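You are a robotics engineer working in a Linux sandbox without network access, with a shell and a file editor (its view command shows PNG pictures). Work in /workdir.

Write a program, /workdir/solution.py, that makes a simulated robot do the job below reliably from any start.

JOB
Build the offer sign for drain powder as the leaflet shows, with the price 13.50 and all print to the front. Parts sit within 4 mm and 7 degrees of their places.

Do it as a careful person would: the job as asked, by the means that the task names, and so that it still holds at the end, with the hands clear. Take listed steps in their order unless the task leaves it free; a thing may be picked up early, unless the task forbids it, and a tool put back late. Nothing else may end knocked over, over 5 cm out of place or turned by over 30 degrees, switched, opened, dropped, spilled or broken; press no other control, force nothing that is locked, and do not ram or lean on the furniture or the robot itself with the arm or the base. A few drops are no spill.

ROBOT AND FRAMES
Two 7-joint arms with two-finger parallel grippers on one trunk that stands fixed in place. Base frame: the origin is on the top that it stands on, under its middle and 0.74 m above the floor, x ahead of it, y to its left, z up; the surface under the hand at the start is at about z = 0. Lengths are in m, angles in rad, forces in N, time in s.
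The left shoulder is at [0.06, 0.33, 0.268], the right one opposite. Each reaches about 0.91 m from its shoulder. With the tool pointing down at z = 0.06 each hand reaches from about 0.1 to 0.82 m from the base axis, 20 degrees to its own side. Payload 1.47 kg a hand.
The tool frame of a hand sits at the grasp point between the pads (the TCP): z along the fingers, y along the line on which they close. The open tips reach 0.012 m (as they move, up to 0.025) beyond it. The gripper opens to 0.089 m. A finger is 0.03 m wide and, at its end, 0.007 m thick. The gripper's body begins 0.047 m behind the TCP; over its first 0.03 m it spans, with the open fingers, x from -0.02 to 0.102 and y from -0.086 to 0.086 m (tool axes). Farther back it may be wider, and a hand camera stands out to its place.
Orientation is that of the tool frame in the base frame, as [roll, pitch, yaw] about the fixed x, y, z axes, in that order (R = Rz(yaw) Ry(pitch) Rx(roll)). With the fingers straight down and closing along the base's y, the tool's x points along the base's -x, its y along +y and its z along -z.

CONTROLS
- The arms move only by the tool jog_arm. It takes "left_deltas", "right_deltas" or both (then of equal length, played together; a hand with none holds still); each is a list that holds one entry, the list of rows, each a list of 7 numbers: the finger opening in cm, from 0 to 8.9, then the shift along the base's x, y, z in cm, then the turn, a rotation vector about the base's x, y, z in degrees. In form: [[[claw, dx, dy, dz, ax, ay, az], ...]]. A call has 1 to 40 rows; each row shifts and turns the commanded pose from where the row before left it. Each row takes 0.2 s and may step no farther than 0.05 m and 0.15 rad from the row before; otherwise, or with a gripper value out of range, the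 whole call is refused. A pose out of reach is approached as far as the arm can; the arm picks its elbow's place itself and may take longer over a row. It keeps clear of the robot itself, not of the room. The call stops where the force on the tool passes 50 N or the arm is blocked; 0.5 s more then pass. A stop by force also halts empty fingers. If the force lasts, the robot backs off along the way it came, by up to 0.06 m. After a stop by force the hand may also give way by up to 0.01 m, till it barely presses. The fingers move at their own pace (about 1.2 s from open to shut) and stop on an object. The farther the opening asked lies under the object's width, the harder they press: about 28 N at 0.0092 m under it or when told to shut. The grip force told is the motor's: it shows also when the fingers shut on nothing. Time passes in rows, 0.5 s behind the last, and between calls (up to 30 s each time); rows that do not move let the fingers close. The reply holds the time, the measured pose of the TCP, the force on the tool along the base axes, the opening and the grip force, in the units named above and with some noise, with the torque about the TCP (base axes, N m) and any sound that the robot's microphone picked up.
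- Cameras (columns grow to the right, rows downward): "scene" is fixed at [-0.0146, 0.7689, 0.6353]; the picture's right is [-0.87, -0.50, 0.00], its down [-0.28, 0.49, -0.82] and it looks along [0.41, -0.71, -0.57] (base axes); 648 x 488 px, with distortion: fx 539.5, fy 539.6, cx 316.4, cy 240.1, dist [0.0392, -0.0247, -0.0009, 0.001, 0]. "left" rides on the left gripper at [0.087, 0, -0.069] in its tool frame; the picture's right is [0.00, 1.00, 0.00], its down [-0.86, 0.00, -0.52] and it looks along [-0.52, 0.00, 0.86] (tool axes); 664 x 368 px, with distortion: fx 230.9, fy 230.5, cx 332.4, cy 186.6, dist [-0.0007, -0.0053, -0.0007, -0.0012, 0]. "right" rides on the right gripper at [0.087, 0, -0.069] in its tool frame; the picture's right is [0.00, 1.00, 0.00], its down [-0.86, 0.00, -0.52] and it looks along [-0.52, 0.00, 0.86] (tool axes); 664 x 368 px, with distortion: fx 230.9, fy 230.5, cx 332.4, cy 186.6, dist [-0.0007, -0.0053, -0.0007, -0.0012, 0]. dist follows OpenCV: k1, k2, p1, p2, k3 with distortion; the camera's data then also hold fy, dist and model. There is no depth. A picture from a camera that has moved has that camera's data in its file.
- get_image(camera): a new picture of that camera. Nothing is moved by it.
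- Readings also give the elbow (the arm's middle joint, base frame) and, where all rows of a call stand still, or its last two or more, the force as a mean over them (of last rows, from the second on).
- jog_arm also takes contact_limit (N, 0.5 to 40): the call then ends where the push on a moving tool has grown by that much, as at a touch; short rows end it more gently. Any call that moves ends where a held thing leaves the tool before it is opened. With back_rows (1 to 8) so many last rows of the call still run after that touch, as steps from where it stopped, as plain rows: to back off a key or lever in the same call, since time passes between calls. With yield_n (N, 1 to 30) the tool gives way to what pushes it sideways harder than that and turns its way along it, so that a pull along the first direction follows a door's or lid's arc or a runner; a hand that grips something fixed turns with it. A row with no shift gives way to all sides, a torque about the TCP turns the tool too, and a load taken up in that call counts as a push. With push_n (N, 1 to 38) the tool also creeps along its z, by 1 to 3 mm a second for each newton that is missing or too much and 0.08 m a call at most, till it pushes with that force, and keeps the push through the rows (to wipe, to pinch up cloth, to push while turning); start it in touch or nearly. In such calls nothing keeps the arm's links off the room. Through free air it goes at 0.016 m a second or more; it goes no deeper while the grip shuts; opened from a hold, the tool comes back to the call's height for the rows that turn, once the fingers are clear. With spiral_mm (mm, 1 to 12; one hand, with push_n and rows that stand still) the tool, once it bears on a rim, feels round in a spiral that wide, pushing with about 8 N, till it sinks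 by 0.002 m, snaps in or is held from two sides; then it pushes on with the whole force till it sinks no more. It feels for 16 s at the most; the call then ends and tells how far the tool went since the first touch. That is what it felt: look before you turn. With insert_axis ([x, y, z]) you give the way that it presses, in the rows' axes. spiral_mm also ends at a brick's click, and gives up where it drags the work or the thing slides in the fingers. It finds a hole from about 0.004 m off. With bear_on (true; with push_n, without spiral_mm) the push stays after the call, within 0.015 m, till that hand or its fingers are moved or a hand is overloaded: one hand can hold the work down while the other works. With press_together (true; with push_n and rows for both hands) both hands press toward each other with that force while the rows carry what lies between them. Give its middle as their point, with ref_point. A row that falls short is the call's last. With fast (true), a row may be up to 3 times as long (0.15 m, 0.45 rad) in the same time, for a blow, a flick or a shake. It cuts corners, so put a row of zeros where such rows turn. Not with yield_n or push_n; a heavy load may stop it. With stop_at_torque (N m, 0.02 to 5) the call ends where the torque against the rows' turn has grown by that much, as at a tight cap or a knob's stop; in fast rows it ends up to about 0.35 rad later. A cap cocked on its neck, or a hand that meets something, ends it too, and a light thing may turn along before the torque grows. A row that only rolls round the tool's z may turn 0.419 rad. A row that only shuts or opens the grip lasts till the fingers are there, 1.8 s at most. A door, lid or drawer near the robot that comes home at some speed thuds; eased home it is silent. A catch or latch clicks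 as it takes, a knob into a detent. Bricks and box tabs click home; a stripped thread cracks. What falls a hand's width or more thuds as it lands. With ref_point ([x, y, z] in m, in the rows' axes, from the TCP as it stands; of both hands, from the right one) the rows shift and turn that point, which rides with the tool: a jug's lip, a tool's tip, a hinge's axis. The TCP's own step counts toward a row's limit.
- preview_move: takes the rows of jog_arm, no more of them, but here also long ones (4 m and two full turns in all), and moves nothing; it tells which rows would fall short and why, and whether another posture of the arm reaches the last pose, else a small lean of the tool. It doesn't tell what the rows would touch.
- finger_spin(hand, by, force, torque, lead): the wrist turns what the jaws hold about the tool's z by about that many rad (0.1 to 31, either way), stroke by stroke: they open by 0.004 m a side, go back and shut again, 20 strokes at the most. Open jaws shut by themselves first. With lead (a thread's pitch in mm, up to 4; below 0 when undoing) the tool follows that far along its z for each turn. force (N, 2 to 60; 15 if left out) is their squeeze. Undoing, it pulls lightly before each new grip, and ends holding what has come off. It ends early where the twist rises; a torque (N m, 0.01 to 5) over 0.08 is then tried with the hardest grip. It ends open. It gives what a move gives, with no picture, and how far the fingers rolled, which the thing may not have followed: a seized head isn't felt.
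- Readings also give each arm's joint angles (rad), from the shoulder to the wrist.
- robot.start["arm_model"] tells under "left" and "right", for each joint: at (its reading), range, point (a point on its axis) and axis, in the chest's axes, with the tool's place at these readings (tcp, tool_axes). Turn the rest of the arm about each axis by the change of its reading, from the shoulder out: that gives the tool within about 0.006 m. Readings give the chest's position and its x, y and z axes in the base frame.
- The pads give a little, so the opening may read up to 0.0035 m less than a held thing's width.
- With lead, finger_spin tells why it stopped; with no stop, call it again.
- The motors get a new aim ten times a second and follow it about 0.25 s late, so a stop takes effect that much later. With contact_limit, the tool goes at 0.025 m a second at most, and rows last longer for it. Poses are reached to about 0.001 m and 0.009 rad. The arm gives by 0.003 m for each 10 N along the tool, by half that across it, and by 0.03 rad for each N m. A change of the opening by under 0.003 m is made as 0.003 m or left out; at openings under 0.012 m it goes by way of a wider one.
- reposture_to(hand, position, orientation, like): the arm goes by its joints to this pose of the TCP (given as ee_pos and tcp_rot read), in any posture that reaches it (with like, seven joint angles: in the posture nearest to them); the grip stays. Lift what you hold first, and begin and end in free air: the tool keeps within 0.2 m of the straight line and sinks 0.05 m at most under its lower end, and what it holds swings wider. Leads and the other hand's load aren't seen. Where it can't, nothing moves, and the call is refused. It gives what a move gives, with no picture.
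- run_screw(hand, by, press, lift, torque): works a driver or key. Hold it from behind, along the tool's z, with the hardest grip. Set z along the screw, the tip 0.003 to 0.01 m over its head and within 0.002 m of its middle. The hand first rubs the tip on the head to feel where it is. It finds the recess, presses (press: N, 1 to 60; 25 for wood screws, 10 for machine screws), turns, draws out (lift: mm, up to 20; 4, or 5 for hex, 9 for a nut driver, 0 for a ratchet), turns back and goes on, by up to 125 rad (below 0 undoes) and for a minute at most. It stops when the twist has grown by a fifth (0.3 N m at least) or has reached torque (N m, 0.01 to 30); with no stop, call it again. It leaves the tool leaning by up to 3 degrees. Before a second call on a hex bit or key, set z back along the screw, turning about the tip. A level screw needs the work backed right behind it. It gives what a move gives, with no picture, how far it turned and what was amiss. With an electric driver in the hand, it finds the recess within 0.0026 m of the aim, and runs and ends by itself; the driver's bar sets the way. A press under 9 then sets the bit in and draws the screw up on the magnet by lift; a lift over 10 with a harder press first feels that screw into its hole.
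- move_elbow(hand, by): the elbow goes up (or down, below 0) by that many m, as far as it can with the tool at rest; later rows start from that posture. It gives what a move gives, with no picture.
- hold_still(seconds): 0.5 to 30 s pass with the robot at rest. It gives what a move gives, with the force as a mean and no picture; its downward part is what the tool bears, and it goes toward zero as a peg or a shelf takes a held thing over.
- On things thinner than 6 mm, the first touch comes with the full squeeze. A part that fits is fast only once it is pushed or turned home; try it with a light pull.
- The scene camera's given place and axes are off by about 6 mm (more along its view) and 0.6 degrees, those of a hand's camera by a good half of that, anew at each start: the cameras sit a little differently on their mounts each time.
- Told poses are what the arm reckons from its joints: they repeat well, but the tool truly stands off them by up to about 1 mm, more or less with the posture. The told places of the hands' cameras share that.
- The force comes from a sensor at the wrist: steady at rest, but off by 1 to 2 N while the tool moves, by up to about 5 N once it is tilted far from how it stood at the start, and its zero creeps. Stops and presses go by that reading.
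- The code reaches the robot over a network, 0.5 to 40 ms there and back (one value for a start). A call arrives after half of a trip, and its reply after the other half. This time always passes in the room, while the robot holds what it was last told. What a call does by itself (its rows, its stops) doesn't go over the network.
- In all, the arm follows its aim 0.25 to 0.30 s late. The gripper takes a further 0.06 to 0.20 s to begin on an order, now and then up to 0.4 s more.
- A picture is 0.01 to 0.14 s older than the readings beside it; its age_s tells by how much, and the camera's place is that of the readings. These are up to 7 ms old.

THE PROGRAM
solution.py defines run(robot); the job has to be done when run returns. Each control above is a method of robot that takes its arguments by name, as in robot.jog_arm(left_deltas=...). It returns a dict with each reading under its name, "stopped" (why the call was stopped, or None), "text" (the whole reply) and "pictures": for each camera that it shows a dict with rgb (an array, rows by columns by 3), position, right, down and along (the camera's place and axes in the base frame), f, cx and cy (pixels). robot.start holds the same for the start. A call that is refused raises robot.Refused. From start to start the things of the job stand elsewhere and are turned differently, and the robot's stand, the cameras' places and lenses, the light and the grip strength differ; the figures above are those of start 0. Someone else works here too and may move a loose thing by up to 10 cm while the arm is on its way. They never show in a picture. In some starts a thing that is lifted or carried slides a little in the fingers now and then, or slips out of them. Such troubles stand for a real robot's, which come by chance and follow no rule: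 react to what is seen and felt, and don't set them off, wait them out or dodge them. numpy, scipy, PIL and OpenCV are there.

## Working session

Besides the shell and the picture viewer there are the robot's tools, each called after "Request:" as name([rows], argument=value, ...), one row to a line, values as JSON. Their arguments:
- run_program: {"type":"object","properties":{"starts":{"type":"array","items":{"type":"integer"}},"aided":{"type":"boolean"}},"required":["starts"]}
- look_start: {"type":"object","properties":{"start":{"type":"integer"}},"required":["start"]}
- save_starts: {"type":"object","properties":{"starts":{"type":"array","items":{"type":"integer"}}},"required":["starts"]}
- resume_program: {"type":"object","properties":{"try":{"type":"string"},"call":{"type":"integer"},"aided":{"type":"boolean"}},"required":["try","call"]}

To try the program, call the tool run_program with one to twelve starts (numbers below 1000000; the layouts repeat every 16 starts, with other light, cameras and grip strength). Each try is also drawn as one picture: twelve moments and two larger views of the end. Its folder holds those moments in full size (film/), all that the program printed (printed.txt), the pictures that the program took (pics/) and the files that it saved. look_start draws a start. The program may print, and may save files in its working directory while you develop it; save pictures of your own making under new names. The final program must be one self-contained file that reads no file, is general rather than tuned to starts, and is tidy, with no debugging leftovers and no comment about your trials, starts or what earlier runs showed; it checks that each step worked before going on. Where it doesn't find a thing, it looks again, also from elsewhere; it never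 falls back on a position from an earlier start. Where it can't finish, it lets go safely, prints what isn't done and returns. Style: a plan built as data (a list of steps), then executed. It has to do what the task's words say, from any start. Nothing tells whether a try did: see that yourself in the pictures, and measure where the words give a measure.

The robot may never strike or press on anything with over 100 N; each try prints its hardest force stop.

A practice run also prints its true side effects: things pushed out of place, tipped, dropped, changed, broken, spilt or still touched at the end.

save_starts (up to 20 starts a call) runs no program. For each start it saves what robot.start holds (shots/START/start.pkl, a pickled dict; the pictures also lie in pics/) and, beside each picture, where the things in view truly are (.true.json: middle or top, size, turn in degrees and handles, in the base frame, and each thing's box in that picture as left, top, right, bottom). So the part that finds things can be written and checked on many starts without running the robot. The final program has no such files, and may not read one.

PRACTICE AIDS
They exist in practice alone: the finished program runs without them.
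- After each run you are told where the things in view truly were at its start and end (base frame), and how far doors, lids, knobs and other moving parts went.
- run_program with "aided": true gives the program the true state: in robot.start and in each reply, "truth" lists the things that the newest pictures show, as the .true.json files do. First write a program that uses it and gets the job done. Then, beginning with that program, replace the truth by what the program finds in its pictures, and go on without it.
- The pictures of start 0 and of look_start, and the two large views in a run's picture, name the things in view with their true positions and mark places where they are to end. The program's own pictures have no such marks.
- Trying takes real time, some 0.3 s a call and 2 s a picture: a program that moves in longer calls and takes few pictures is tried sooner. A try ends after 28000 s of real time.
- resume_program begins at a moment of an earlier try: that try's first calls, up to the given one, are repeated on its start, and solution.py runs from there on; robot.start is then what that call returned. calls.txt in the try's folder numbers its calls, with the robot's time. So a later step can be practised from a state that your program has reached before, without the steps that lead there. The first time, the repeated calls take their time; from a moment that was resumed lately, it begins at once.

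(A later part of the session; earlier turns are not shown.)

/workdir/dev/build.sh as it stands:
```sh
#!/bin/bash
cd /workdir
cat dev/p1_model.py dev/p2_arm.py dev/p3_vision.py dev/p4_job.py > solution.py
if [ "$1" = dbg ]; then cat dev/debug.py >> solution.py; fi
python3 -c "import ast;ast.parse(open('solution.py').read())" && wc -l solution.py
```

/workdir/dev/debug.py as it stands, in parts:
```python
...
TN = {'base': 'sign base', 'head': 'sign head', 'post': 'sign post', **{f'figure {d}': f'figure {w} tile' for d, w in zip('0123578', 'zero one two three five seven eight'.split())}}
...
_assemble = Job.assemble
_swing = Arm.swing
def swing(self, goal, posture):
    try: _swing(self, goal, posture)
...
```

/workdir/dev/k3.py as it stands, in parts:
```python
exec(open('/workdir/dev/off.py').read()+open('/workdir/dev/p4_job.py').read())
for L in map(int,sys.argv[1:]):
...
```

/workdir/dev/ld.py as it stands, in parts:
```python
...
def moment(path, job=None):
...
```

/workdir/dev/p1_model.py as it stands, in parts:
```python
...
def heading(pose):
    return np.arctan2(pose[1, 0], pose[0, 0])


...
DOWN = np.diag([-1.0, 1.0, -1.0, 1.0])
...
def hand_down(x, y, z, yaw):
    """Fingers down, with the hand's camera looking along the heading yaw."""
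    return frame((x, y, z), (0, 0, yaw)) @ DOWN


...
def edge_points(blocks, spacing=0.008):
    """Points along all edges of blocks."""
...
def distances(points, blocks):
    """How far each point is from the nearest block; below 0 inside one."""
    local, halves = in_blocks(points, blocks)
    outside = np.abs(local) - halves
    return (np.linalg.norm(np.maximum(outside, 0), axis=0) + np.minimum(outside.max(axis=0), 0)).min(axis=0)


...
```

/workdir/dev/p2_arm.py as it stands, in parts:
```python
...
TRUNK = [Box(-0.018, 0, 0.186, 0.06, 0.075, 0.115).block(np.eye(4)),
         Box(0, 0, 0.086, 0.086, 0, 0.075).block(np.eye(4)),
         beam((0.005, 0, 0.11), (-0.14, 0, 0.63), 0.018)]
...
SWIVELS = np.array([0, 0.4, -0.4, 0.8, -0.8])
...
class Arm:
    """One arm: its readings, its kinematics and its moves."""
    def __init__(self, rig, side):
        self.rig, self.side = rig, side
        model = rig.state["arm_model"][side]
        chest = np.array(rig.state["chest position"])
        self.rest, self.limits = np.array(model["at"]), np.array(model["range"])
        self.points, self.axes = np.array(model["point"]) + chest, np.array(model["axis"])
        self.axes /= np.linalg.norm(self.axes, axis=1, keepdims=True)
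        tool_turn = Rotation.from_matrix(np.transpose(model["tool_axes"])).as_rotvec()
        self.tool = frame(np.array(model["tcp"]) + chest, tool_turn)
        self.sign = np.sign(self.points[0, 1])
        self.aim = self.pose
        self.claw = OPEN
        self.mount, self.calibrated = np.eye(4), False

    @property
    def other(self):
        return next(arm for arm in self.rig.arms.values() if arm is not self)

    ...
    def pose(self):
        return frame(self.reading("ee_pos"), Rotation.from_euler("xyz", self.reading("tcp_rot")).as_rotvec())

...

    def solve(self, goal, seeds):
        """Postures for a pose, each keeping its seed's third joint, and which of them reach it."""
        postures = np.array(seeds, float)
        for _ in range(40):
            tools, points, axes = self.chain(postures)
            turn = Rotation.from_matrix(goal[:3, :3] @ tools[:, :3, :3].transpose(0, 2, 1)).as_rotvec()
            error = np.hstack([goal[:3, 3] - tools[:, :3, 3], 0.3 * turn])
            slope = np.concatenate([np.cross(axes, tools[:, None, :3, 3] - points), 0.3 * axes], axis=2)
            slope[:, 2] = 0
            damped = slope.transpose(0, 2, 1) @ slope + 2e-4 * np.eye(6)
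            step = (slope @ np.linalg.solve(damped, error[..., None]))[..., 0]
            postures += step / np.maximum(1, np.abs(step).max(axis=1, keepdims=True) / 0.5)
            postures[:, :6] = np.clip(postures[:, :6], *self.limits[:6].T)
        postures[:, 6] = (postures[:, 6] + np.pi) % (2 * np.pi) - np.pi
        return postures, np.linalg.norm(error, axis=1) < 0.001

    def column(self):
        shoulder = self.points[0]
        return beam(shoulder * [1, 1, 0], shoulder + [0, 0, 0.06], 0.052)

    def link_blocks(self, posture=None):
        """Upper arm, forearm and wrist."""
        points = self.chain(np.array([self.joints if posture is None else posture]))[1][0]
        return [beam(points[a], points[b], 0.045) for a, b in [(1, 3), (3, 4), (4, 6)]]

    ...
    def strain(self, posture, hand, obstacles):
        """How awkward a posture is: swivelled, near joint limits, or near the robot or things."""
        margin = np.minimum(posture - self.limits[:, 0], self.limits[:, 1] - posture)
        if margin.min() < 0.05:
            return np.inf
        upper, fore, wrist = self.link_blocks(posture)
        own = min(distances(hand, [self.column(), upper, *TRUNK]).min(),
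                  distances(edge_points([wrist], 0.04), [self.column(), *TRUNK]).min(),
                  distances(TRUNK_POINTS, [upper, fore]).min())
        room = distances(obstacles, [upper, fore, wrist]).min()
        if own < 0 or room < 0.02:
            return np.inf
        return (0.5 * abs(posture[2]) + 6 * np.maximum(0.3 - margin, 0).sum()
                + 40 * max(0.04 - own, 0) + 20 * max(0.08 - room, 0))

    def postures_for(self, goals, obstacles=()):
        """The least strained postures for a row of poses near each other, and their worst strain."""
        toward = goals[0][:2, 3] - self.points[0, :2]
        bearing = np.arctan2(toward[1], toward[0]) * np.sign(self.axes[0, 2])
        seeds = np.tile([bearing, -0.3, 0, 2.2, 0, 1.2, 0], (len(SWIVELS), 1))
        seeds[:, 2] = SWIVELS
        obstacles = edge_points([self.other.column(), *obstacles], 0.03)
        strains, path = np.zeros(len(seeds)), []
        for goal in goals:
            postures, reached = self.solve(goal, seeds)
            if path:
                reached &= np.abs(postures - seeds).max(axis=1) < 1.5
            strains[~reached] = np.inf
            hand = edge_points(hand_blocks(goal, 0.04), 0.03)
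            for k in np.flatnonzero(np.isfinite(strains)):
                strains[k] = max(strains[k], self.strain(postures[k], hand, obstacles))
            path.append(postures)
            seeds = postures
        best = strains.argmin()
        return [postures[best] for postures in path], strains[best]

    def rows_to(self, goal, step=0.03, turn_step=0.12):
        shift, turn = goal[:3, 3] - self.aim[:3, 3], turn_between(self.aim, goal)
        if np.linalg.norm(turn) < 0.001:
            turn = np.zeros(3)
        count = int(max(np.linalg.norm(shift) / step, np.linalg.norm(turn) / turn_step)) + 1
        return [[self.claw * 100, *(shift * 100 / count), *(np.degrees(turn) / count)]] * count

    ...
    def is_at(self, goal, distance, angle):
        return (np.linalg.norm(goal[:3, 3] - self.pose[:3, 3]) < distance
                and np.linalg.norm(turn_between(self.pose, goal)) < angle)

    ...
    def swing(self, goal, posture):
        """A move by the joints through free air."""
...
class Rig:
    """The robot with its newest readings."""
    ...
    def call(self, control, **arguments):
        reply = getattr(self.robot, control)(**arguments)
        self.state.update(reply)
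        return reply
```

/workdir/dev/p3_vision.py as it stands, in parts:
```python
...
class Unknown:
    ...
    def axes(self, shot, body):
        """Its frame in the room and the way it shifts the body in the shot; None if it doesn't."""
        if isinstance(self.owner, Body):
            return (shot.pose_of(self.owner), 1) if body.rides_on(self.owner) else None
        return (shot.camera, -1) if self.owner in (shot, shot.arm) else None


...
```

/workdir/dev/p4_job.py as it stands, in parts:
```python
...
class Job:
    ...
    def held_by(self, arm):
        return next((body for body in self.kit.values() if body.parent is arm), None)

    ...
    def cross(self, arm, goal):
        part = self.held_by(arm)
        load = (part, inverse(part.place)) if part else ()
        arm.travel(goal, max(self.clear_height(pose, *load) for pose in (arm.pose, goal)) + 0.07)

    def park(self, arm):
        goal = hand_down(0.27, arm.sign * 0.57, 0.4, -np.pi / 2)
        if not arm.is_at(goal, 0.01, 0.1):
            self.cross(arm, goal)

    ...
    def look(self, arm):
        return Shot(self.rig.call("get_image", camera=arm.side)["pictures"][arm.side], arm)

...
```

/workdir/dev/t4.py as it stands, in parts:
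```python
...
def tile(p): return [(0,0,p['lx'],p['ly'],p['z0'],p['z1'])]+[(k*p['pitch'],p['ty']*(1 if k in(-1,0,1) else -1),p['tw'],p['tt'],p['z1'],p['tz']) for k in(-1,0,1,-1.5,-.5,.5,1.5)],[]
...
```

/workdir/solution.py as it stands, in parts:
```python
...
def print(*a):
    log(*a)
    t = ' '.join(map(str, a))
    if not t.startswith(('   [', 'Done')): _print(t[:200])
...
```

Request:
run_program(starts=[1,2,3,4,6,7,8,9,10,11,13,14], aided=true)

```text
start 1: the program ran to its end; ended at 138 s after 107 calls; force stops 0; side effects: none; picture: runs/014_start1/film.png
truly, at the start (base frame, m): sign post middle [0.176, 0.213, 0.066], turned -99.0 degrees; figure one tile middle [0.362, 0.418, 0.038], turned -120.0 degrees; figure three tile middle [0.388, 0.465, 0.038], turned -120.0 degrees; figure five tile middle [0.341, 0.523, 0.038], turned -120.0 degrees; figure zero tile middle [0.261, 0.382, 0.038], turned -120.0 degrees; offer card middle [0.417, -0.239, 0.067], turned -107.0 degrees; drain powder card middle [0.375, -0.133, 0.036], turned -107.0 degrees; figure seven tile middle [0.335, 0.371, 0.038], turned -120.0 degrees; figure two tile middle [0.288, 0.429, 0.038], turned -120.0 degrees; figure eight tile middle [0.314, 0.476, 0.038], turned -120.0 degrees; figure holder middle [0.331, 0.435, 0.009], turned -120.0 degrees; sign base middle [0.32, 0.1, 0.021], turned -90.0 degrees; leaflet middle [0.656, 0.105, 0.133], turned -96.0 degrees; post holder middle [0.176, 0.213, 0.015], turned -99.0 degrees; card holder middle [0.392, -0.2, 0.011], turned -107.0 degrees; floor cleaner card middle [0.341, -0.248, 0.036], turned -107.0 degrees
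truly, at the end (base frame, m): sign post middle [0.176, 0.213, 0.066], turned -99.0 degrees; sign head middle [0.131, -0.147, 0.02], turned 108.0 degrees; figure one tile middle [0.362, 0.418, 0.038], turned -120.0 degrees; figure three tile middle [0.388, 0.465, 0.038], turned -120.0 degrees; figure five tile middle [0.341, 0.523, 0.038], turned -120.0 degrees; figure zero tile middle [0.261, 0.382, 0.038], turned -120.0 degrees; offer card middle [0.417, -0.239, 0.067], turned -107.0 degrees; drain powder card middle [0.279, 0.1, 0.04], turned -90.0 degrees; figure eight tile middle [0.314, 0.476, 0.038], turned -120.0 degrees; figure two tile middle [0.288, 0.429, 0.038], turned -120.0 degrees; figure seven tile middle [0.335, 0.371, 0.038], turned -120.0 degrees; figure holder middle [0.331, 0.435, 0.009], turned -120.0 degrees
the right arm finds no way: it found no way there; nothing moved; trying again
the right arm finds no way: it found no way there; nothing moved; trying again
the right arm finds no way: it found no way there; nothing moved; trying again
the right arm finds no way: it found no way there; nothing moved; trying again
Stopped, as it failed four times. Not done: fit the post, fit the head, fit the figure 1, fit the figure 3, fit the figure 5, fit the figure 0, fit the offer card, check the sign.

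start 2: the program ran to its end; ended at 174 s after 130 calls; force stops 0; side effects: none; picture: runs/014_start2/film.png
truly, at the start (base frame, m): sign post middle [0.094, -0.077, 0.066], turned -120.0 degrees; sign head middle [0.092, -0.155, 0.02], turned 2.0 degrees; figure one tile middle [0.427, 0.136, 0.038], turned -86.0 degrees; figure three tile middle [0.423, 0.19, 0.038], turned -86.0 degrees; figure five tile middle [0.352, 0.212, 0.038], turned -86.0 degrees; figure zero tile middle [0.363, 0.051, 0.038], turned -86.0 degrees; offer card middle [0.338, -0.411, 0.067], turned -92.0 degrees; drain powder card middle [0.271, -0.319, 0.036], turned -92.0 degrees; leaflet middle [0.605, -0.1, 0.133], turned -100.0 degrees; figure two tile middle [0.359, 0.105, 0.038], turned -86.0 degrees; figure seven tile middle [0.431, 0.083, 0.038], turned -86.0 degrees; figure eight tile middle [0.355, 0.159, 0.038], turned -86.0 degrees; figure holder middle [0.392, 0.134, 0.009], turned -86.0 degrees; card holder middle [0.304, -0.38, 0.011], turned -92.0 degrees; sign base middle [0.27, -0.1, 0.021], turned -90.0 degrees; floor cleaner card middle [0.268, -0.439, 0.036], turned -92.0 degrees
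truly, at the end (base frame, m): sign post middle [0.282, -0.1, 0.074], turned -90.0 degrees; sign head middle [0.092, -0.155, 0.02], turned 2.0 degrees; figure five tile middle [0.352, 0.212, 0.038], turned -86.0 degrees; offer card middle [0.338, -0.411, 0.067], turned -92.0 degrees; drain powder card middle [0.231, -0.1, 0.04], turned -90.0 degrees; floor cleaner card middle [0.268, -0.439, 0.036], turned -92.0 degrees; card holder middle [0.304, -0.38, 0.011], turned -92.0 degrees
the left arm finds no way: it found no way there; nothing moved; trying again
the left arm finds no way: it found no way there; nothing moved; trying again
the left arm finds no way: it found no way there; nothing moved; trying again
the left arm finds no way: it found no way there; nothing moved; trying again
Stopped, as it failed four times. Not done: fit the head, fit the figure 1, fit the figure 3, fit the figure 5, fit the figure 0, fit the offer card, check the sign.

start 3: the program ran to its end; ended at 180 s after 135 calls; force stops 0; side effects: none; picture: runs/014_start3/film.png
truly, at the start (base frame, m): sign post middle [0.19, 0.001, 0.066], turned -103.0 degrees; sign head middle [0.083, -0.14, 0.02], turned 59.0 degrees; figure one tile middle [0.471, 0.224, 0.038], turned -83.0 degrees; figure three tile middle [0.464, 0.278, 0.038], turned -83.0 degrees; figure five tile middle [0.391, 0.296, 0.038], turned -83.0 degrees; figure zero tile middle [0.412, 0.135, 0.038], turned -83.0 degrees; offer card middle [0.404, -0.41, 0.067], turned -76.0 degrees; drain powder card middle [0.315, -0.34, 0.036], turned -76.0 degrees; figure two tile middle [0.405, 0.188, 0.038], turned -83.0 degrees; figure seven tile middle [0.478, 0.171, 0.038], turned -83.0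 degrees; figure eight tile middle [0.398, 0.242, 0.038], turned -83.0 degrees; sign base middle [0.32, -0.1, 0.021], turned -90.0 degrees; figure holder middle [0.436, 0.22, 0.009], turned -83.0 degrees; leaflet middle [0.633, -0.156, 0.133], turned -97.0 degrees; post holder middle [0.19, 0.001, 0.015], turned -103.0 degrees; card holder middle [0.363, -0.39, 0.011], turned -76.0 degrees
truly, at the end (base frame, m): sign post middle [0.332, -0.1, 0.074], turned -90.0 degrees; sign head middle [0.083, -0.14, 0.02], turned 59.0 degrees; figure one tile middle [0.471, 0.224, 0.038], turned -83.0 degrees; figure three tile middle [0.464, 0.278, 0.038], turned -83.0 degrees; figure five tile middle [0.391, 0.296, 0.038], turned -83.0 degrees; figure zero tile middle [0.412, 0.135, 0.038], turned -83.0 degrees; offer card middle [0.404, -0.41, 0.067], turned -76.0 degrees; drain powder card middle [0.279, -0.1, 0.04], turned -90.0 degrees; floor cleaner card middle [0.344, -0.456, 0.036], turned -76.0 degrees; card holder middle [0.363, -0.39, 0.011], turned -76.0 degrees
the left arm finds no way: it found no way there; nothing moved; trying again
the left arm finds no way: it found no way there; nothing moved; trying again
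the left arm finds no way: it found no way there; nothing moved; trying again
the left arm finds no way: it found no way there; nothing moved; trying again
Stopped, as it failed four times. Not done: fit the head, fit the figure 1, fit the figure 3, fit the figure 5, fit the figure 0, fit the offer card, check the sign.

start 4: the program ran to its end; ended at 176 s after 135 calls; force stops 0; side effects: none; picture: runs/014_start4/film.png
truly, at the start (base frame, m): sign post middle [0.198, 0.133, 0.066], turned -128.0 degrees; sign head middle [0.135, -0.16, 0.02], turned 100.0 degrees; figure one tile middle [0.438, 0.345, 0.038], turned -94.0 degrees; figure three tile middle [0.441, 0.399, 0.038], turned -94.0 degrees; figure five tile middle [0.373, 0.431, 0.038], turned -94.0 degrees; figure zero tile middle [0.362, 0.27, 0.038], turned -94.0 degrees; offer card middle [0.431, -0.22, 0.067], turned -104.0 degrees; drain powder card middle [0.385, -0.116, 0.036], turned -104.0 degrees; figure eight tile middle [0.37, 0.377, 0.038], turned -94.0 degrees; figure two tile middle [0.366, 0.323, 0.038], turned -94.0 degrees; leaflet middle [0.634, 0.123, 0.133], turned -93.0 degrees; figure holder middle [0.403, 0.348, 0.009], turned -94.0 degrees; figure seven tile middle [0.434, 0.291, 0.038], turned -94.0 degrees; sign base middle [0.32, 0.1, 0.021], turned -90.0 degrees; card holder middle [0.404, -0.182, 0.011], turned -104.0 degrees; floor cleaner card middle [0.356, -0.232, 0.036], turned -104.0 degrees
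truly, at the end (base frame, m): sign post middle [0.332, 0.1, 0.074], turned -90.0 degrees; sign head middle [0.135, -0.16, 0.02], turned 100.0 degrees; figure one tile middle [0.438, 0.345, 0.038], turned -94.0 degrees; figure three tile middle [0.441, 0.399, 0.038], turned -94.0 degrees; figure five tile middle [0.373, 0.431, 0.038], turned -94.0 degrees; figure zero tile middle [0.362, 0.27, 0.038], turned -94.0 degrees; offer card middle [0.431, -0.22, 0.067], turned -104.0 degrees; drain powder card middle [0.28, 0.1, 0.04], turned -90.0 degrees; figure eight tile middle [0.37, 0.377, 0.038], turned -94.0 degrees; figure two tile middle [0.366, 0.323, 0.038], turned -94.0 degrees
the left arm finds no way: it found no way there; nothing moved; trying again
the left arm finds no way: it found no way there; nothing moved; trying again
the left arm finds no way: it found no way there; nothing moved; trying again
the left arm finds no way: it found no way there; nothing moved; trying again
Stopped, as it failed four times. Not done: fit the head, fit the figure 1, fit the figure 3, fit the figure 5, fit the figure 0, fit the offer card, check the sign.

start 6: the program ran to its end; ended at 133 s after 103 calls; force stops 0; side effects: none; picture: runs/014_start6/film.png
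truly, at the start (base frame, m): sign post middle [0.192, 0.199, 0.066], turned -99.0 degrees; sign head middle [0.121, -0.222, 0.02], turned 176.0 degrees; figure one tile middle [0.368, 0.354, 0.038], turned -85.0 degrees; figure three tile middle [0.363, 0.408, 0.038], turned -85.0 degrees; figure five tile middle [0.29, 0.428, 0.038], turned -85.0 degrees; figure zero tile middle [0.306, 0.267, 0.038], turned -85.0 degrees; offer card middle [0.387, -0.244, 0.067], turned -97.0 degrees; drain powder card middle [0.329, -0.146, 0.036], turned -97.0 degrees; leaflet middle [0.553, 0.093, 0.133], turned -94.0 degrees; figure eight tile middle [0.296, 0.374, 0.038], turned -85.0 degrees; sign base middle [0.27, 0.05, 0.021], turned -90.0 degrees; figure holder middle [0.333, 0.351, 0.009], turned -85.0 degrees; figure two tile middle [0.301, 0.321, 0.038], turned -85.0 degrees; figure seven tile middle [0.373, 0.3, 0.038], turned -85.0 degrees; post holder middle [0.192, 0.199, 0.015], turned -99.0 degrees; card holder middle [0.356, -0.21, 0.011], turned -97.0 degrees
truly, at the end (base frame, m): sign post middle [0.192, 0.199, 0.066], turned -99.0 degrees; sign head middle [0.121, -0.222, 0.02], turned 176.0 degrees; figure one tile middle [0.368, 0.354, 0.038], turned -85.0 degrees; figure three tile middle [0.363, 0.408, 0.038], turned -85.0 degrees; figure five tile middle [0.29, 0.428, 0.038], turned -85.0 degrees; figure zero tile middle [0.306, 0.267, 0.038], turned -85.0 degrees; offer card middle [0.388, -0.245, 0.067], turned -97.0 degrees; drain powder card middle [0.23, 0.05, 0.04], turned -90.0 degrees; figure eight tile middle [0.296, 0.374, 0.038], turned -85.0 degrees; figure two tile middle [0.301, 0.321, 0.038], turned -85.0 degrees
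the right arm finds no way: it found no way there; nothing moved; trying again
the right arm finds no way: it found no way there; nothing moved; trying again
the right arm finds no way: it found no way there; nothing moved; trying again
the right arm finds no way: it found no way there; nothing moved; trying again
Stopped, as it failed four times. Not done: fit the post, fit the head, fit the figure 1, fit the figure 3, fit the figure 5, fit the figure 0, fit the offer card, check the sign.

start 7: the program ran to its end; ended at 188 s after 139 calls; force stops 0; side effects: none; picture: runs/014_start7/film.png
truly, at the start (base frame, m): sign post middle [0.224, 0.104, 0.066], turned -102.0 degrees; sign head middle [0.035, -0.148, 0.02], turned 52.0 degrees; figure one tile middle [0.402, 0.175, 0.038], turned -108.0 degrees; figure three tile middle [0.419, 0.226, 0.038], turned -108.0 degrees; figure five tile middle [0.361, 0.274, 0.038], turned -108.0 degrees; figure zero tile middle [0.311, 0.119, 0.038], turned -108.0 degrees; offer card middle [0.329, -0.341, 0.067], turned -103.0 degrees; drain powder card middle [0.28, -0.237, 0.036], turned -103.0 degrees; figure two tile middle [0.327, 0.171, 0.038], turned -108.0 degrees; figure eight tile middle [0.344, 0.222, 0.038], turned -108.0 degrees; figure seven tile middle [0.386, 0.124, 0.038], turned -108.0 degrees; leaflet middle [0.61, -0.041, 0.133], turned -94.0 degrees; sign base middle [0.27, -0.05, 0.021], turned -90.0 degrees; figure holder middle [0.369, 0.186, 0.009], turned -108.0 degrees; post holder middle [0.224, 0.104, 0.015], turned -102.0 degrees; card holder middle [0.301, -0.304, 0.011], turned -103.0 degrees
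truly, at the end (base frame, m): sign post middle [0.282, -0.05, 0.074], turned -90.0 degrees; sign head middle [0.035, -0.148, 0.02], turned 52.0 degrees; figure one tile middle [0.402, 0.175, 0.038], turned -108.0 degrees; figure three tile middle [0.419, 0.226, 0.038], turned -108.0 degrees; figure five tile middle [0.361, 0.274, 0.038], turned -108.0 degrees; figure zero tile middle [0.311, 0.119, 0.038], turned -108.0 degrees; offer card middle [0.329, -0.341, 0.067], turned -103.0 degrees; drain powder card middle [0.23, -0.05, 0.04], turned -90.0 degrees; floor cleaner card middle [0.254, -0.355, 0.036], turned -103.0 degrees
the left arm finds no way: it found no way there; nothing moved; trying again
the left arm finds no way: it found no way there; nothing moved; trying again
the left arm finds no way: it found no way there; nothing moved; trying again
the left arm finds no way: it found no way there; nothing moved; trying again
Stopped, as it failed four times. Not done: fit the head, fit the figure 1, fit the figure 3, fit the figure 5, fit the figure 0, fit the offer card, check the sign.

start 8: the program ran to its end; ended at 139 s after 103 calls; force stops 0; side effects: none; picture: runs/014_start8/film.png
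truly, at the start (base frame, m): sign post middle [0.188, 0.201, 0.066], turned -97.0 degrees; sign head middle [0.083, -0.141, 0.02], turned 11.0 degrees; figure one tile middle [0.366, 0.261, 0.038], turned -88.0 degrees; figure three tile middle [0.364, 0.315, 0.038], turned -88.0 degrees; figure five tile middle [0.293, 0.339, 0.038], turned -88.0 degrees; figure zero tile middle [0.299, 0.177, 0.038], turned -88.0 degrees; offer card middle [0.335, -0.263, 0.067], turned -106.0 degrees; drain powder card middle [0.292, -0.157, 0.036], turned -106.0 degrees; leaflet middle [0.51, 0.058, 0.133], turned -91.0 degrees; figure eight tile middle [0.295, 0.285, 0.038], turned -88.0 degrees; figure seven tile middle [0.368, 0.207, 0.038], turned -88.0 degrees; figure two tile middle [0.297, 0.231, 0.038], turned -88.0 degrees; figure holder middle [0.331, 0.26, 0.009], turned -88.0 degrees; card holder middle [0.309, -0.225, 0.011], turned -106.0 degrees; sign base middle [0.22, 0.05, 0.021], turned -90.0 degrees; post holder middle [0.188, 0.201, 0.015], turned -97.0 degrees
truly, at the end (base frame, m): sign post middle [0.188, 0.201, 0.066], turned -97.0 degrees; sign head middle [0.083, -0.141, 0.02], turned 11.0 degrees; figure one tile middle [0.366, 0.261, 0.038], turned -88.0 degrees; figure three tile middle [0.364, 0.315, 0.038], turned -88.0 degrees; figure five tile middle [0.293, 0.339, 0.038], turned -88.0 degrees; figure zero tile middle [0.299, 0.177, 0.038], turned -88.0 degrees; offer card middle [0.335, -0.263, 0.067], turned -106.0 degrees; drain powder card middle [0.179, 0.05, 0.04], turned -90.0 degrees
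the right arm finds no way: it found no way there; nothing moved; trying again
the right arm finds no way: it found no way there; nothing moved; trying again
the right arm finds no way: it found no way there; nothing moved; trying again
the right arm finds no way: it found no way there; nothing moved; trying again
Stopped, as it failed four times. Not done: fit the post, fit the head, fit the figure 1, fit the figure 3, fit the figure 5, fit the figure 0, fit the offer card, check the sign.

start 9: the program ran to its end; ended at 179 s after 135 calls; force stops 0; side effects: none; picture: runs/014_start9/film.png
truly, at the start (base frame, m): sign post middle [0.155, 0.059, 0.066], turned -72.0 degrees; sign head middle [0.149, -0.103, 0.02], turned 93.0 degrees; figure one tile middle [0.353, 0.316, 0.038], turned -103.0 degrees; figure three tile middle [0.365, 0.368, 0.038], turned -103.0 degrees; figure five tile middle [0.303, 0.411, 0.038], turned -103.0 degrees; figure zero tile middle [0.266, 0.253, 0.038], turned -103.0 degrees; offer card middle [0.463, -0.264, 0.067], turned -86.0 degrees; drain powder card middle [0.388, -0.179, 0.036], turned -86.0 degrees; figure seven tile middle [0.34, 0.263, 0.038], turned -103.0 degrees; sign base middle [0.32, 0.0, 0.021], turned -90.0 degrees; figure two tile middle [0.278, 0.306, 0.038], turned -103.0 degrees; figure eight tile middle [0.291, 0.358, 0.038], turned -103.0 degrees; figure holder middle [0.319, 0.324, 0.009], turned -103.0 degrees; card holder middle [0.427, -0.237, 0.011], turned -86.0 degrees; floor cleaner card middle [0.396, -0.299, 0.036], turned -86.0 degrees; leaflet middle [0.646, 0.114, 0.133], turned -91.0 degrees
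truly, at the end (base frame, m): sign post middle [0.332, 0.0, 0.074], turned 90.0 degrees; sign head middle [0.149, -0.103, 0.02], turned 93.0 degrees; figure one tile middle [0.353, 0.316, 0.038], turned -103.0 degrees; figure three tile middle [0.365, 0.368, 0.038], turned -103.0 degrees; figure five tile middle [0.303, 0.411, 0.038], turned -103.0 degrees; figure zero tile middle [0.266, 0.253, 0.038], turned -103.0 degrees; offer card middle [0.463, -0.264, 0.067], turned -86.0 degrees; drain powder card middle [0.28, 0.0, 0.04], turned -90.0 degrees; figure eight tile middle [0.291, 0.358, 0.038], turned -103.0 degrees; figure two tile middle [0.278, 0.306, 0.038], turned -103.0 degrees
the left arm finds no way: it found no way there; nothing moved; trying again
the left arm finds no way: it found no way there; nothing moved; trying again
the left arm finds no way: it found no way there; nothing moved; trying again
the left arm finds no way: it found no way there; nothing moved; trying again
Stopped, as it failed four times. Not done: fit the head, fit the figure 1, fit the figure 3, fit the figure 5, fit the figure 0, fit the offer card, check the sign.

start 10: the program ran to its end; ended at 191 s after 137 calls; force stops 0; side effects: none; picture: runs/014_start10/film.png
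truly, at the start (base frame, m): sign post middle [0.237, 0.15, 0.066], turned -62.0 degrees; sign head middle [0.181, -0.197, 0.02], turned 105.0 degrees; figure one tile middle [0.44, 0.294, 0.038], turned -72.0 degrees; figure three tile middle [0.424, 0.346, 0.038], turned -72.0 degrees; figure five tile middle [0.349, 0.35, 0.038], turned -72.0 degrees; figure zero tile middle [0.398, 0.196, 0.038], turned -72.0 degrees; offer card middle [0.42, -0.27, 0.067], turned -106.0 degrees; drain powder card middle [0.378, -0.164, 0.036], turned -106.0 degrees; figure seven tile middle [0.457, 0.243, 0.038], turned -72.0 degrees; figure eight tile middle [0.365, 0.299, 0.038], turned -72.0 degrees; figure two tile middle [0.382, 0.247, 0.038], turned -72.0 degrees; figure holder middle [0.407, 0.284, 0.009], turned -72.0 degrees; leaflet middle [0.653, 0.072, 0.133], turned -81.0 degrees; post holder middle [0.237, 0.15, 0.015], turned -62.0 degrees; sign base middle [0.32, 0.0, 0.021], turned -90.0 degrees; card holder middle [0.395, -0.231, 0.011], turned -106.0 degrees
truly, at the end (base frame, m): sign head middle [0.181, -0.197, 0.02], turned 105.0 degrees; offer card middle [0.42, -0.27, 0.067], turned -106.0 degrees; drain powder card middle [0.28, 0.0, 0.04], turned -90.0 degrees
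the left arm finds no way: it found no way there; nothing moved; trying again
the left arm finds no way: it found no way there; nothing moved; trying again
the left arm finds no way: it found no way there; nothing moved; trying again
the left arm finds no way: it found no way there; nothing moved; trying again
Stopped, as it failed four times. Not done: fit the head, fit the figure 1, fit the figure 3, fit the figure 5, fit the figure 0, fit the offer card, check the sign.

start 11: the program ran to its end; ended at 217 s after 154 calls; force stops 0; side effects: none; picture: runs/014_start11/film.png
truly, at the start (base frame, m): sign post middle [0.119, -0.008, 0.066], turned -74.0 degrees; sign head middle [0.208, -0.347, 0.02], turned 71.0 degrees; figure one tile middle [0.301, 0.159, 0.038], turned -85.0 degrees; figure three tile middle [0.296, 0.213, 0.038], turned -85.0 degrees; figure five tile middle [0.224, 0.234, 0.038], turned -85.0 degrees; figure zero tile middle [0.238, 0.073, 0.038], turned -85.0 degrees; offer card middle [0.387, -0.406, 0.067], turned -93.0 degrees; drain powder card middle [0.323, -0.312, 0.036], turned -93.0 degrees; leaflet middle [0.596, -0.197, 0.133], turned -82.0 degrees; figure seven tile middle [0.305, 0.106, 0.038], turned -85.0 degrees; sign base middle [0.27, -0.15, 0.021], turned -90.0 degrees; card holder middle [0.354, -0.374, 0.011], turned -93.0 degrees; floor cleaner card middle [0.316, -0.432, 0.036], turned -93.0 degrees; figure two tile middle [0.233, 0.126, 0.038], turned -85.0 degrees; figure holder middle [0.266, 0.156, 0.009], turned -85.0 degrees; figure eight tile middle [0.228, 0.18, 0.038], turned -85.0 degrees
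truly, at the end (base frame, m): sign post middle [0.282, -0.15, 0.074], turned 90.0 degrees; sign head middle [0.208, -0.347, 0.02], turned 71.0 degrees; figure one tile middle [0.301, 0.159, 0.038], turned -85.0 degrees; figure three tile middle [0.296, 0.213, 0.038], turned -85.0 degrees; figure five tile middle [0.224, 0.234, 0.038], turned -85.0 degrees; figure zero tile middle [0.238, 0.073, 0.038], turned -85.0 degrees; offer card middle [0.387, -0.406, 0.067], turned -93.0 degrees; drain powder card middle [0.23, -0.15, 0.04], turned -90.0 degrees; floor cleaner card middle [0.316, -0.432, 0.036], turned -93.0 degrees; card holder middle [0.354, -0.374, 0.011], turned -93.0 degrees
the left arm finds no way: it found no way there; nothing moved; trying again
the left arm finds no way: it found no way there; nothing moved; trying again
the left arm finds no way: it found no way there; nothing moved; trying again
the left arm finds no way: it found no way there; nothing moved; trying again
Stopped, as it failed four times. Not done: fit the head, fit the figure 1, fit the figure 3, fit the figure 5, fit the figure 0, fit the offer card, check the sign.

start 13: the program ran to its end; ended at 206 s after 152 calls; force stops 0; side effects: none; picture: runs/014_start13/film.png
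truly, at the start (base frame, m): sign post middle [0.209, -0.063, 0.066], turned -88.0 degrees; sign head middle [0.109, -0.514, 0.02], turned -10.0 degrees; figure one tile middle [0.413, 0.077, 0.038], turned -75.0 degrees; figure three tile middle [0.398, 0.129, 0.038], turned -75.0 degrees; figure five tile middle [0.324, 0.137, 0.038], turned -75.0 degrees; figure zero tile middle [0.366, -0.019, 0.038], turned -75.0 degrees; offer card middle [0.446, -0.518, 0.067], turned -95.0 degrees; drain powder card middle [0.385, -0.422, 0.036], turned -95.0 degrees; figure two tile middle [0.352, 0.033, 0.038], turned -75.0 degrees; figure seven tile middle [0.427, 0.025, 0.038], turned -75.0 degrees; figure eight tile middle [0.338, 0.085, 0.038], turned -75.0 degrees; figure holder middle [0.379, 0.068, 0.009], turned -75.0 degrees; leaflet middle [0.59, -0.305, 0.133], turned -91.0 degrees; sign base middle [0.32, -0.2, 0.021], turned -90.0 degrees; post holder middle [0.209, -0.063, 0.015], turned -88.0 degrees; card holder middle [0.414, -0.485, 0.011], turned -95.0 degrees
truly, at the end (base frame, m): sign post middle [0.332, -0.2, 0.074], turned 90.0 degrees; sign head middle [0.112, -0.517, 0.02], turned -20.0 degrees; figure one tile middle [0.413, 0.077, 0.038], turned -75.0 degrees; figure three tile middle [0.398, 0.129, 0.038], turned -75.0 degrees; figure five tile middle [0.324, 0.137, 0.038], turned -75.0 degrees; figure zero tile middle [0.366, -0.019, 0.038], turned -75.0 degrees; offer card middle [0.446, -0.518, 0.067], turned -95.0 degrees; drain powder card middle [0.281, -0.2, 0.04], turned -90.0 degrees; sign base middle [0.32, -0.2, 0.021], turned -90.0 degrees; post holder middle [0.209, -0.063, 0.015], turned -88.0 degrees; figure two tile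 middle [0.352, 0.033, 0.038], turned -75.0 degrees; figure seven tile middle [0.427, 0.025, 0.038], turned -75.0 degrees; figure eight tile middle [0.338, 0.085, 0.038], turned -75.0 degrees; figure holder middle [0.379, 0.068, 0.009], turned -75.0 degrees; leaflet middle [0.59, -0.305, 0.133], turned -91.0 degrees; card holder middle [0.414, -0.485, 0.011], turned -95.0 degrees
the right hand was stopped: stopped in row 7 (right hand): the held thing left the tool; the commanded pose is now the measured one; trying again

start 14: the program ran to its end; ended at 131 s after 97 calls; force stops 0; side effects: none; picture: runs/014_start14/film.png
truly, at the start (base frame, m): sign post middle [0.165, 0.188, 0.066], turned -90.0 degrees; sign head middle [0.494, -0.15, 0.02], turned 91.0 degrees; figure one tile middle [0.306, 0.389, 0.038], turned -77.0 degrees; figure three tile middle [0.293, 0.441, 0.038], turned -77.0 degrees; figure five tile middle [0.219, 0.452, 0.038], turned -77.0 degrees; figure zero tile middle [0.256, 0.294, 0.038], turned -77.0 degrees; offer card middle [0.416, -0.247, 0.067], turned -79.0 degrees; drain powder card middle [0.33, -0.172, 0.036], turned -79.0 degrees; figure seven tile middle [0.318, 0.336, 0.038], turned -77.0 degrees; figure eight tile middle [0.231, 0.399, 0.038], turned -77.0 degrees; figure holder middle [0.272, 0.381, 0.009], turned -77.0 degrees; figure two tile middle [0.244, 0.347, 0.038], turned -77.0 degrees; sign base middle [0.32, 0.05, 0.021], turned -90.0 degrees; leaflet middle [0.656, 0.108, 0.133], turned -95.0 degrees; post holder middle [0.165, 0.188, 0.015], turned -90.0 degrees; card holder middle [0.376, -0.224, 0.011], turned -79.0 degrees
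truly, at the end (base frame, m): sign post middle [0.165, 0.188, 0.066], turned -90.0 degrees; sign head middle [0.494, -0.15, 0.02], turned 91.0 degrees; figure one tile middle [0.306, 0.389, 0.038], turned -77.0 degrees; figure three tile middle [0.293, 0.441, 0.038], turned -77.0 degrees; figure five tile middle [0.219, 0.452, 0.038], turned -77.0 degrees; figure zero tile middle [0.256, 0.294, 0.038], turned -77.0 degrees; offer card middle [0.416, -0.247, 0.067], turned -79.0 degrees; drain powder card middle [0.28, 0.05, 0.04], turned -90.0 degrees; figure eight tile middle [0.231, 0.399, 0.038], turned -77.0 degrees; figure two tile middle [0.244, 0.347, 0.038], turned -77.0 degrees; figure seven tile middle [0.318, 0.336, 0.038], turned -77.0 degrees; figure holder middle [0.272, 0.381, 0.009], turned -77.0 degrees
the right arm finds no way: it found no way there; nothing moved; trying again
the right arm finds no way: it found no way there; nothing moved; trying again
the right arm finds no way: it found no way there; nothing moved; trying again
the right arm finds no way: it found no way there; nothing moved; trying again
Stopped, as it failed four times. Not done: fit the post, fit the head, fit the figure 1, fit the figure 3, fit the figure 5, fit the figure 0, fit the offer card, check the sign.
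```

```bash
cd /workdir
tail -16 runs/014_start3/calls.txt | tr '\n' ';'; grep -E "SLID|DROP|STOP.*left the|hold " runs/014_start*/log.txt | cut -c6-150 | uniq | grep -vE "hold (post|drain)" | awk '!s[$1 $3 $4 $5]++'; sed -n '/hold head/,$p' runs/014_start13/log.txt | cut -c1-200
```

```text
116 152.0 s jog_arm;117 152.0 s get_image;118 153.0 s jog_arm;119 160.8 s jog_arm;120 162.0 s jog_arm;121 163.2 s jog_arm;122 163.2 s get_image;123 164.7 s jog_arm;124 167.2 s reposture_to;125 168.8 s jog_arm;126 171.2 s reposture_to;127 172.8 s jog_arm;128 175.1 s reposture_to;129 175.9 s jog_arm;130 179.2 s reposture_to;131 179.9 s jog_arm;014_start10/log.txt:   [124] hold head left shift 0.0 tool z [ 0.  0. -1.] x [-1.  0.  0.]
014_start11/log.txt:   [141] hold head left shift 0.03 tool z [ 0.  0. -1.] x [ 1. -0.  0.]
014_start13/log.txt:   [115] SLID post [-0.6  0.1 -2.5] tilt 0 t 151.1
014_start13/log.txt:   [131] hold head right shift 0.0 tool z [-0.5  0.  -0.9] x [-0.9  0.   0.5]
014_start13/log.txt:   [147] jog_arm STOP stopped in row 7 (right hand): the held thing left the tool; the commanded  [-0.5 -0.3 -0.4] [-0.1 -0.3
014_start13/log.txt:   [152] SLID head [ 316.4 -132.9 -155.5] tilt 0 t 206.2
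014_start2/log.txt:   [121] hold head left shift -0.03 tool z [ 0.  0. -1.] x [-1.  0.  0.]
014_start3/log.txt:   [122] hold head left shift 0.0 tool z [ 0.  0. -1.] x [ 1. -0.  0.]
014_start4/log.txt:   [114] SLID post [ -0.8  -0.2 -13.9] tilt 0 t 146.6
014_start4/log.txt:   [122] hold head left shift 0.0 tool z [ 0.  0. -1.] x [-1.  0.  0.]
014_start7/log.txt:   [126] hold head left shift 0.0 tool z [ 0.  0. -1.] x [-1.  0.  0.]
014_start9/log.txt:   [122] hold head left shift -0.012 tool z [ 0.  0. -1.] x [-1.  0.  0.]
   [131] hold head right shift 0.0 tool z [-0.5  0.  -0.9] x [-0.9  0.   0.5]
   [138] follow True head by [-0.2 -0.7 -0.8] 1.00 head err [ 0.1  0.9 -0.8] yaw -0.2 tilt 0 |
   [141] follow True head by [-0.2  0.6 -0.3] 1.00 head err [-0.2  1.5 -1.1] yaw -0.3 tilt 0 |
   [145] held head err [-0.1 -0.2 -1.1] yaw 0.7 tilt 0 w 0.034
   [147] jog_arm STOP stopped in row 7 (right hand): the held thing left the tool; the commanded  [-0.5 -0.3 -0.4] [-0.1 -0.3 -0.2]
the right hand was stopped: stopped in row 7 (right hand): the held thing left the tool; the commanded pose is now the measured one; trying again
   [152] held head err [130.3 317.9 154.6] yaw -69.6 tilt 0 w 0.0
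   [152] SLID head [ 316.4 -132.9 -155.5] tilt 0 t 206.2
```

```bash
cd /workdir && cat dev/p1_model.py dev/p2_arm.py > solution.py && cat >> solution.py <<'E'

def run(robot):
    import pickle
    np.set_printoptions(precision=2, suppress=True, linewidth=200)
    st=dict(robot.start)
    print([k for k in st])
    if 'arm_model' not in st:
        return
    rig=Rig(robot); arm=rig.arms['left']
    print(arm.pose[:3,3], arm.joints, arm.other.pose[:3,3], arm.other.joints)
    home,hj=arm.pose,arm.joints
    def attempt(goal, like=True):
        p,s=arm.postures_for([goal])
        try:
            kw=dict(like=p[0].tolist()) if like else {}
            rig.call("reposture_to", hand='left', position=goal[:3, 3].tolist(), orientation=Rotation.from_matrix(goal[:3, :3]).as_euler("xyz").tolist(), **kw)
            r='ok '+str(arm.joints); arm.aim=arm.pose
            arm.swing(home,hj)
        except robot.Refused as e: r=str(e)[:40]
        print(goal[:3,3], round(np.degrees(heading(goal@DOWN))), like, p[0], round(s,1), r)
    for yaw in (59,-121):
        g=hand_down(.083,-.14,.25,np.radians(yaw))
        attempt(g); attempt(g,False)
        print(robot.preview_move(left_deltas=[arm.rows_to(g)[:40]])['text'][:400])
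    for x,y,z in [(.083,-.14,.32),(.12,-.14,.25),(.16,-.14,.25),(.2,-.14,.25),(.083,-.14,.18),(.083,-.14,.1)]:
        attempt(hand_down(x,y,z,np.radians(-121)))
E
```

```text
(no output)
```

Request:
resume_program(try="014_start3", call=127)

```text
start 3: the program ran to its end; ended at 211 s after 22 calls; force stops 0; side effects: none; picture: runs/015_start3/film.png
truly, at the start (base frame, m): sign post middle [0.19, 0.001, 0.066], turned -103.0 degrees; sign head middle [0.083, -0.14, 0.02], turned 59.0 degrees; figure one tile middle [0.471, 0.224, 0.038], turned -83.0 degrees; figure three tile middle [0.464, 0.278, 0.038], turned -83.0 degrees; figure five tile middle [0.391, 0.296, 0.038], turned -83.0 degrees; figure zero tile middle [0.412, 0.135, 0.038], turned -83.0 degrees; offer card middle [0.404, -0.41, 0.067], turned -76.0 degrees; drain powder card middle [0.315, -0.34, 0.036], turned -76.0 degrees; figure two tile middle [0.405, 0.188, 0.038], turned -83.0 degrees; figure seven tile middle [0.478, 0.171, 0.038], turned -83.0 degrees; figure eight tile middle [0.398, 0.242, 0.038], turned -83.0 degrees; sign base middle [0.32, -0.1, 0.021], turned -90.0 degrees; figure holder middle [0.436, 0.22, 0.009], turned -83.0 degrees; leaflet middle [0.633, -0.156, 0.133], turned -97.0 degrees; post holder middle [0.19, 0.001, 0.015], turned -103.0 degrees; card holder middle [0.363, -0.39, 0.011], turned -76.0 degrees
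truly, at the end (base frame, m): sign post middle [0.332, -0.1, 0.074], turned -90.0 degrees; sign head middle [0.083, -0.14, 0.02], turned 59.0 degrees; figure one tile middle [0.471, 0.224, 0.038], turned -83.0 degrees; figure three tile middle [0.464, 0.278, 0.038], turned -83.0 degrees; figure five tile middle [0.391, 0.296, 0.038], turned -83.0 degrees; figure zero tile middle [0.412, 0.135, 0.038], turned -83.0 degrees; offer card middle [0.404, -0.41, 0.067], turned -76.0 degrees; drain powder card middle [0.279, -0.1, 0.04], turned -90.0 degrees; floor cleaner card middle [0.344, -0.456, 0.036], turned -76.0 degrees; card holder middle [0.363, -0.39, 0.011], turned -76.0 degrees
['stopped', 'text', 't', 'left_ee_pos', 'left_tcp_rot', 'left_wrist_force', 'left_mean force', 'left_wrist_torque', 'left_gripper_width', 'left_grasp_force', 'left_joint angles', 'left_elbow', 'right_ee_pos', 'right_tcp_rot', 'right_wrist_force', 'right_mean force', 'right_wrist_torque', 'right_gripper_width', 'right_grasp_force', 'right_joint angles', 'right_elbow', "right joints allow a turn about the tool's z of", 'chest position', 'chest axes', 'pictures', 'arm_model']
[0.27 0.57 0.4 ] [-0.81 -0.5  -0.03  2.01 -0.01  1.63  0.73] [ 0.27 -0.57  0.4 ] [-0.79 -0.5  -0.04  2.02 -0.02  1.62 -2.4 ]
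[ 0.08 -0.14  0.25] 59 True [ 1.52 -0.01  0.    1.99  0.    1.16 -0.59] 0.0 it found no way there; nothing moved
[ 0.08 -0.14  0.25] 59 False [ 1.52 -0.01  0.    1.99  0.    1.16 -0.59] 0.0 it found no way there; nothing moved
left hand would fall short: row 17, 24, 25 (row 17: the arm would meet the robot's body; short by 0.008 m and 0.017 rad; no clear posture reaches the last pose from here)
[ 0.08 -0.14  0.25] -121 True [ 1.52 -0.01  0.    1.99  0.    1.16  2.55] 0.0 it found no way there; nothing moved
[ 0.08 -0.14  0.25] -121 False [ 1.52 -0.01  0.    1.99  0.    1.16  2.55] 0.0 it found no way there; nothing moved
left hand would fall short: row 25 (row 25: the arm would meet the other arm; short by 0.019 m and 0.017 rad; no clear posture reaches the last pose from here; it does with the tool turned by [-0.262, -0.07, 0.0] rad about the base axes)
[ 0.08 -0.14  0.32] -121 True [ 1.52 -0.03  0.    1.81  0.    1.36  2.55] 0.0 ok [ 1.29 -0.03  0.23  1.81  0.01  1.36  2.55]
[ 0.12 -0.14  0.25] -121 True [ 1.44 -0.    0.    1.98  0.    1.16  2.47] 0.0 it found no way there; nothing moved
[ 0.16 -0.14  0.25] -121 True [1.36 0.02 0.   1.95 0.   1.17 2.39] 0.0 ok [ 1.13  0.03  0.24  1.95 -0.01  1.17  2.4 ]
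[ 0.2  -0.14  0.25] -121 True [1.28 0.05 0.   1.91 0.   1.17 2.31] 0.0 ok [ 1.03  0.06  0.26  1.91 -0.02  1.18  2.32]
[ 0.08 -0.14  0.18] -121 True [1.52 0.05 0.   2.12 0.   0.97 2.55] 0.0 ok [ 1.35  0.06  0.17  2.12 -0.02  0.96  2.56]
[ 0.08 -0.14  0.1 ] -121 True [1.52 0.18 0.   2.21 0.   0.74 2.55] 0.0 ok [ 1.48  0.19  0.04  2.21 -0.02  0.75  2.57]
```

```bash
cd /workdir && python3 - <<'E'
s=open('dev/p2_arm.py').read()
s=s.replace("""        self.mount, self.calibrated = np.eye(4), False
""","""        self.mount, self.calibrated = np.eye(4), False
        self.parking = hand_down(0.28, self.sign * 0.78, 0.38, -np.pi / 2)
        self.parked = [self.column(), *self.link_blocks(self.solve(self.parking, self.seeds(self.parking))[0][0])]
""")
s=s.replace("""    def solve(self, goal, seeds):""","""    def seeds(self, goal):
        \"\"\"Rough postures that face a pose, one for each swivel of the elbow.\"\"\"
        x, y = goal[:2, 3] - self.points[0, :2]
        bearing = np.arctan2(y, x) * np.sign(self.axes[0, 2])
        return np.array([[bearing, -0.3, swivel, 2.2, 0, 1.2, 0] for swivel in SWIVELS])

    def solve(self, goal, seeds):""")
s=s.replace("""        toward = goals[0][:2, 3] - self.points[0, :2]
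        bearing = np.arctan2(toward[1], toward[0]) * np.sign(self.axes[0, 2])
        seeds = np.tile([bearing, -0.3, 0, 2.2, 0, 1.2, 0], (len(SWIVELS), 1))
        seeds[:, 2] = SWIVELS
        obstacles = edge_points([self.other.column(), *obstacles], 0.03)
""","""        seeds = self.seeds(goals[0])
        obstacles = edge_points([*self.other.parked, *obstacles], 0.03)
""")
s=s.replace("distances(hand, [self.column(), upper, *TRUNK]).min()","distances(hand, [self.column(), upper, *TRUNK, *self.other.parked]).min()")
open('dev/p2_arm.py','w').write(s)
s=open('dev/p4_job.py').read()
s=s.replace("""        goal = hand_down(0.27, arm.sign * 0.57, 0.4, -np.pi / 2)
        if not arm.is_at(goal, 0.01, 0.1):
            self.cross(arm, goal)""","""        if not arm.is_at(arm.parking, 0.01, 0.1):
            self.cross(arm, arm.parking)""")
open('dev/p4_job.py','w').write(s)
s=open('dev/debug.py').read()
s=s.replace("""        raise
Arm.swing""","""        if 'no way' in str(t):
            print('NOWAY', self.side, goal[:3, 3] * 1000, goal[:3, 2], posture, self.rig.robot.preview_move(**{self.side + '_deltas': [self.rows_to(goal, .1, .3)]})['text'][-150:])
            raise SystemExit
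        raise
Arm.swing""")
s+='''
_jog = Arm.jog
def jog(self, rows, **o):
    r = _jog(self, rows, **o)
    if r and 'left the tool' in r:
        print('DROP', JOB.held_by(self).name, self.pose[:3, 3] * 1000, self.width, 't', self.rig.state['t'])
        self.rig.call('hold_still', seconds=1)
        JOB.look(self); self.rig.call('get_image', camera='scene')
        print('   [-]', [t for t in self.rig.state['truth'] if t['name'] == TN.get(JOB.held_by(self).name, JOB.held_by(self).name)])
        raise SystemExit
    return r
Arm.jog = jog
'''
open('dev/debug.py','w').write(s)
E
dev/build.sh dbg
export OMP_NUM_THREADS=1; (python3 dev/k3.py 0 1 2 3 4 5 6 7 > /tmp/k3a.txt 2>&1 &  python3 dev/k3.py 8 9 10 11 12 13 14 15 > /tmp/k3b.txt 2>&1; wait); cat /tmp/k3a.txt /tmp/k3b.txt | sed 's/\[np.float64(-0.06)\]//; s/ s0//g; s/ p0//g; s/ 0.0\/0.0//g'
```

```text
1294 solution.py
0 | 2s | 8 |  | 0 | r+ | r+ | l- | l+ | l+ | l+ 0.4/0.0 | l+ | r+ | 0
1 | 2s | 8 |  | 0 | l+ | r+ p15 0.1/0.0 | l+ | l+ | l+ | l+ | l- p15 0.7/0.0 | r+ | 0
2 | 3s | 7 |  | 0 | l- s-12 | l+ 0.9/0.0 | l+ s-30 0.1/0.0 | r+ | l+ | r+ | l+ | r+ | 0
3 | 2s | 7 |  | 0 | r+ 0.8/0.0 | r+ | l- | l+ | l+ | l+ | l+ | r+ | 0
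4 | 2s | 8 |  | 0 | r- | r+ | l+ s12 0.4/0.0 | l+ | l+ | l+ | l+ | r+ | 0
5 | 3s | 7 |  | 0 | r+ 0.0/0.2 | r+ | l- p30 | r+ | r+ | r+ | l+ | r+ | 0
6 | 6s | 8 |  | 1 | l+ | r- 0.3/0.0 | l+ s-12 2.9/0.0 | l+ | l+ | l- 0.9/0.0 | l- 0.8/0.0 | r+ | 0
7 | 2s | 8 |  | 0 | l+ | r+ | l+ 0.3/0.0 | r+ | l+ | l+ | l+ | r- 0.1/0.0 | 0
8 | 2s | 8 |  | 0 | l+ | r- 0.4/0.0 | l+ | l+ | l+ | l- 1.2/0.0 | r- p15 0.1/0.1 | r+ | 0
9 | 2s | 8 |  | 2 | r+ | r+ | l+ s-12 0.3/0.0 | l- | l+ | l- p15 | r+ | r+ | 0
10 | 2s | 8 |  | 0 | l+ | r+ | l+ 0.6/0.0 | l+ | l+ | l+ 0.1/0.0 | l+ | r+ | 0
11 | 6s | 7 |  | 0 | l- s-30 | r+ 1.2/0.0 | l+ p15 0.7/0.2 | r+ | r+ | r+ 0.2/0.0 | l- | r+ | 0
12 | 2s | 8 |  | 0 | r+ | r- 0.1/0.0 | l- 0.4/0.0 | l+ | l+ | l+ | l+ | r+ | 0
13 | 5s | 5 |  | 0 | r+ 0.0/0.8 | r+ | r+ p30 0.4/0.0 | r+ | r+ | r+ | r+ | r+ | 0
14 | 4s | 8 |  | 4 | r+ | r+ 0.9/0.0 | l- | l+ 0.8/0.0 | l+ 0.7/0.0 | l- p30 0.2/0.0 | r+ p15 | r+ | 0
15 | 5s | 7 |  | 0 | r+ | l+ | r+ s30 p40 1.8/0.0 | r+ | l+ | l+ | l+ | r+ | 0
```

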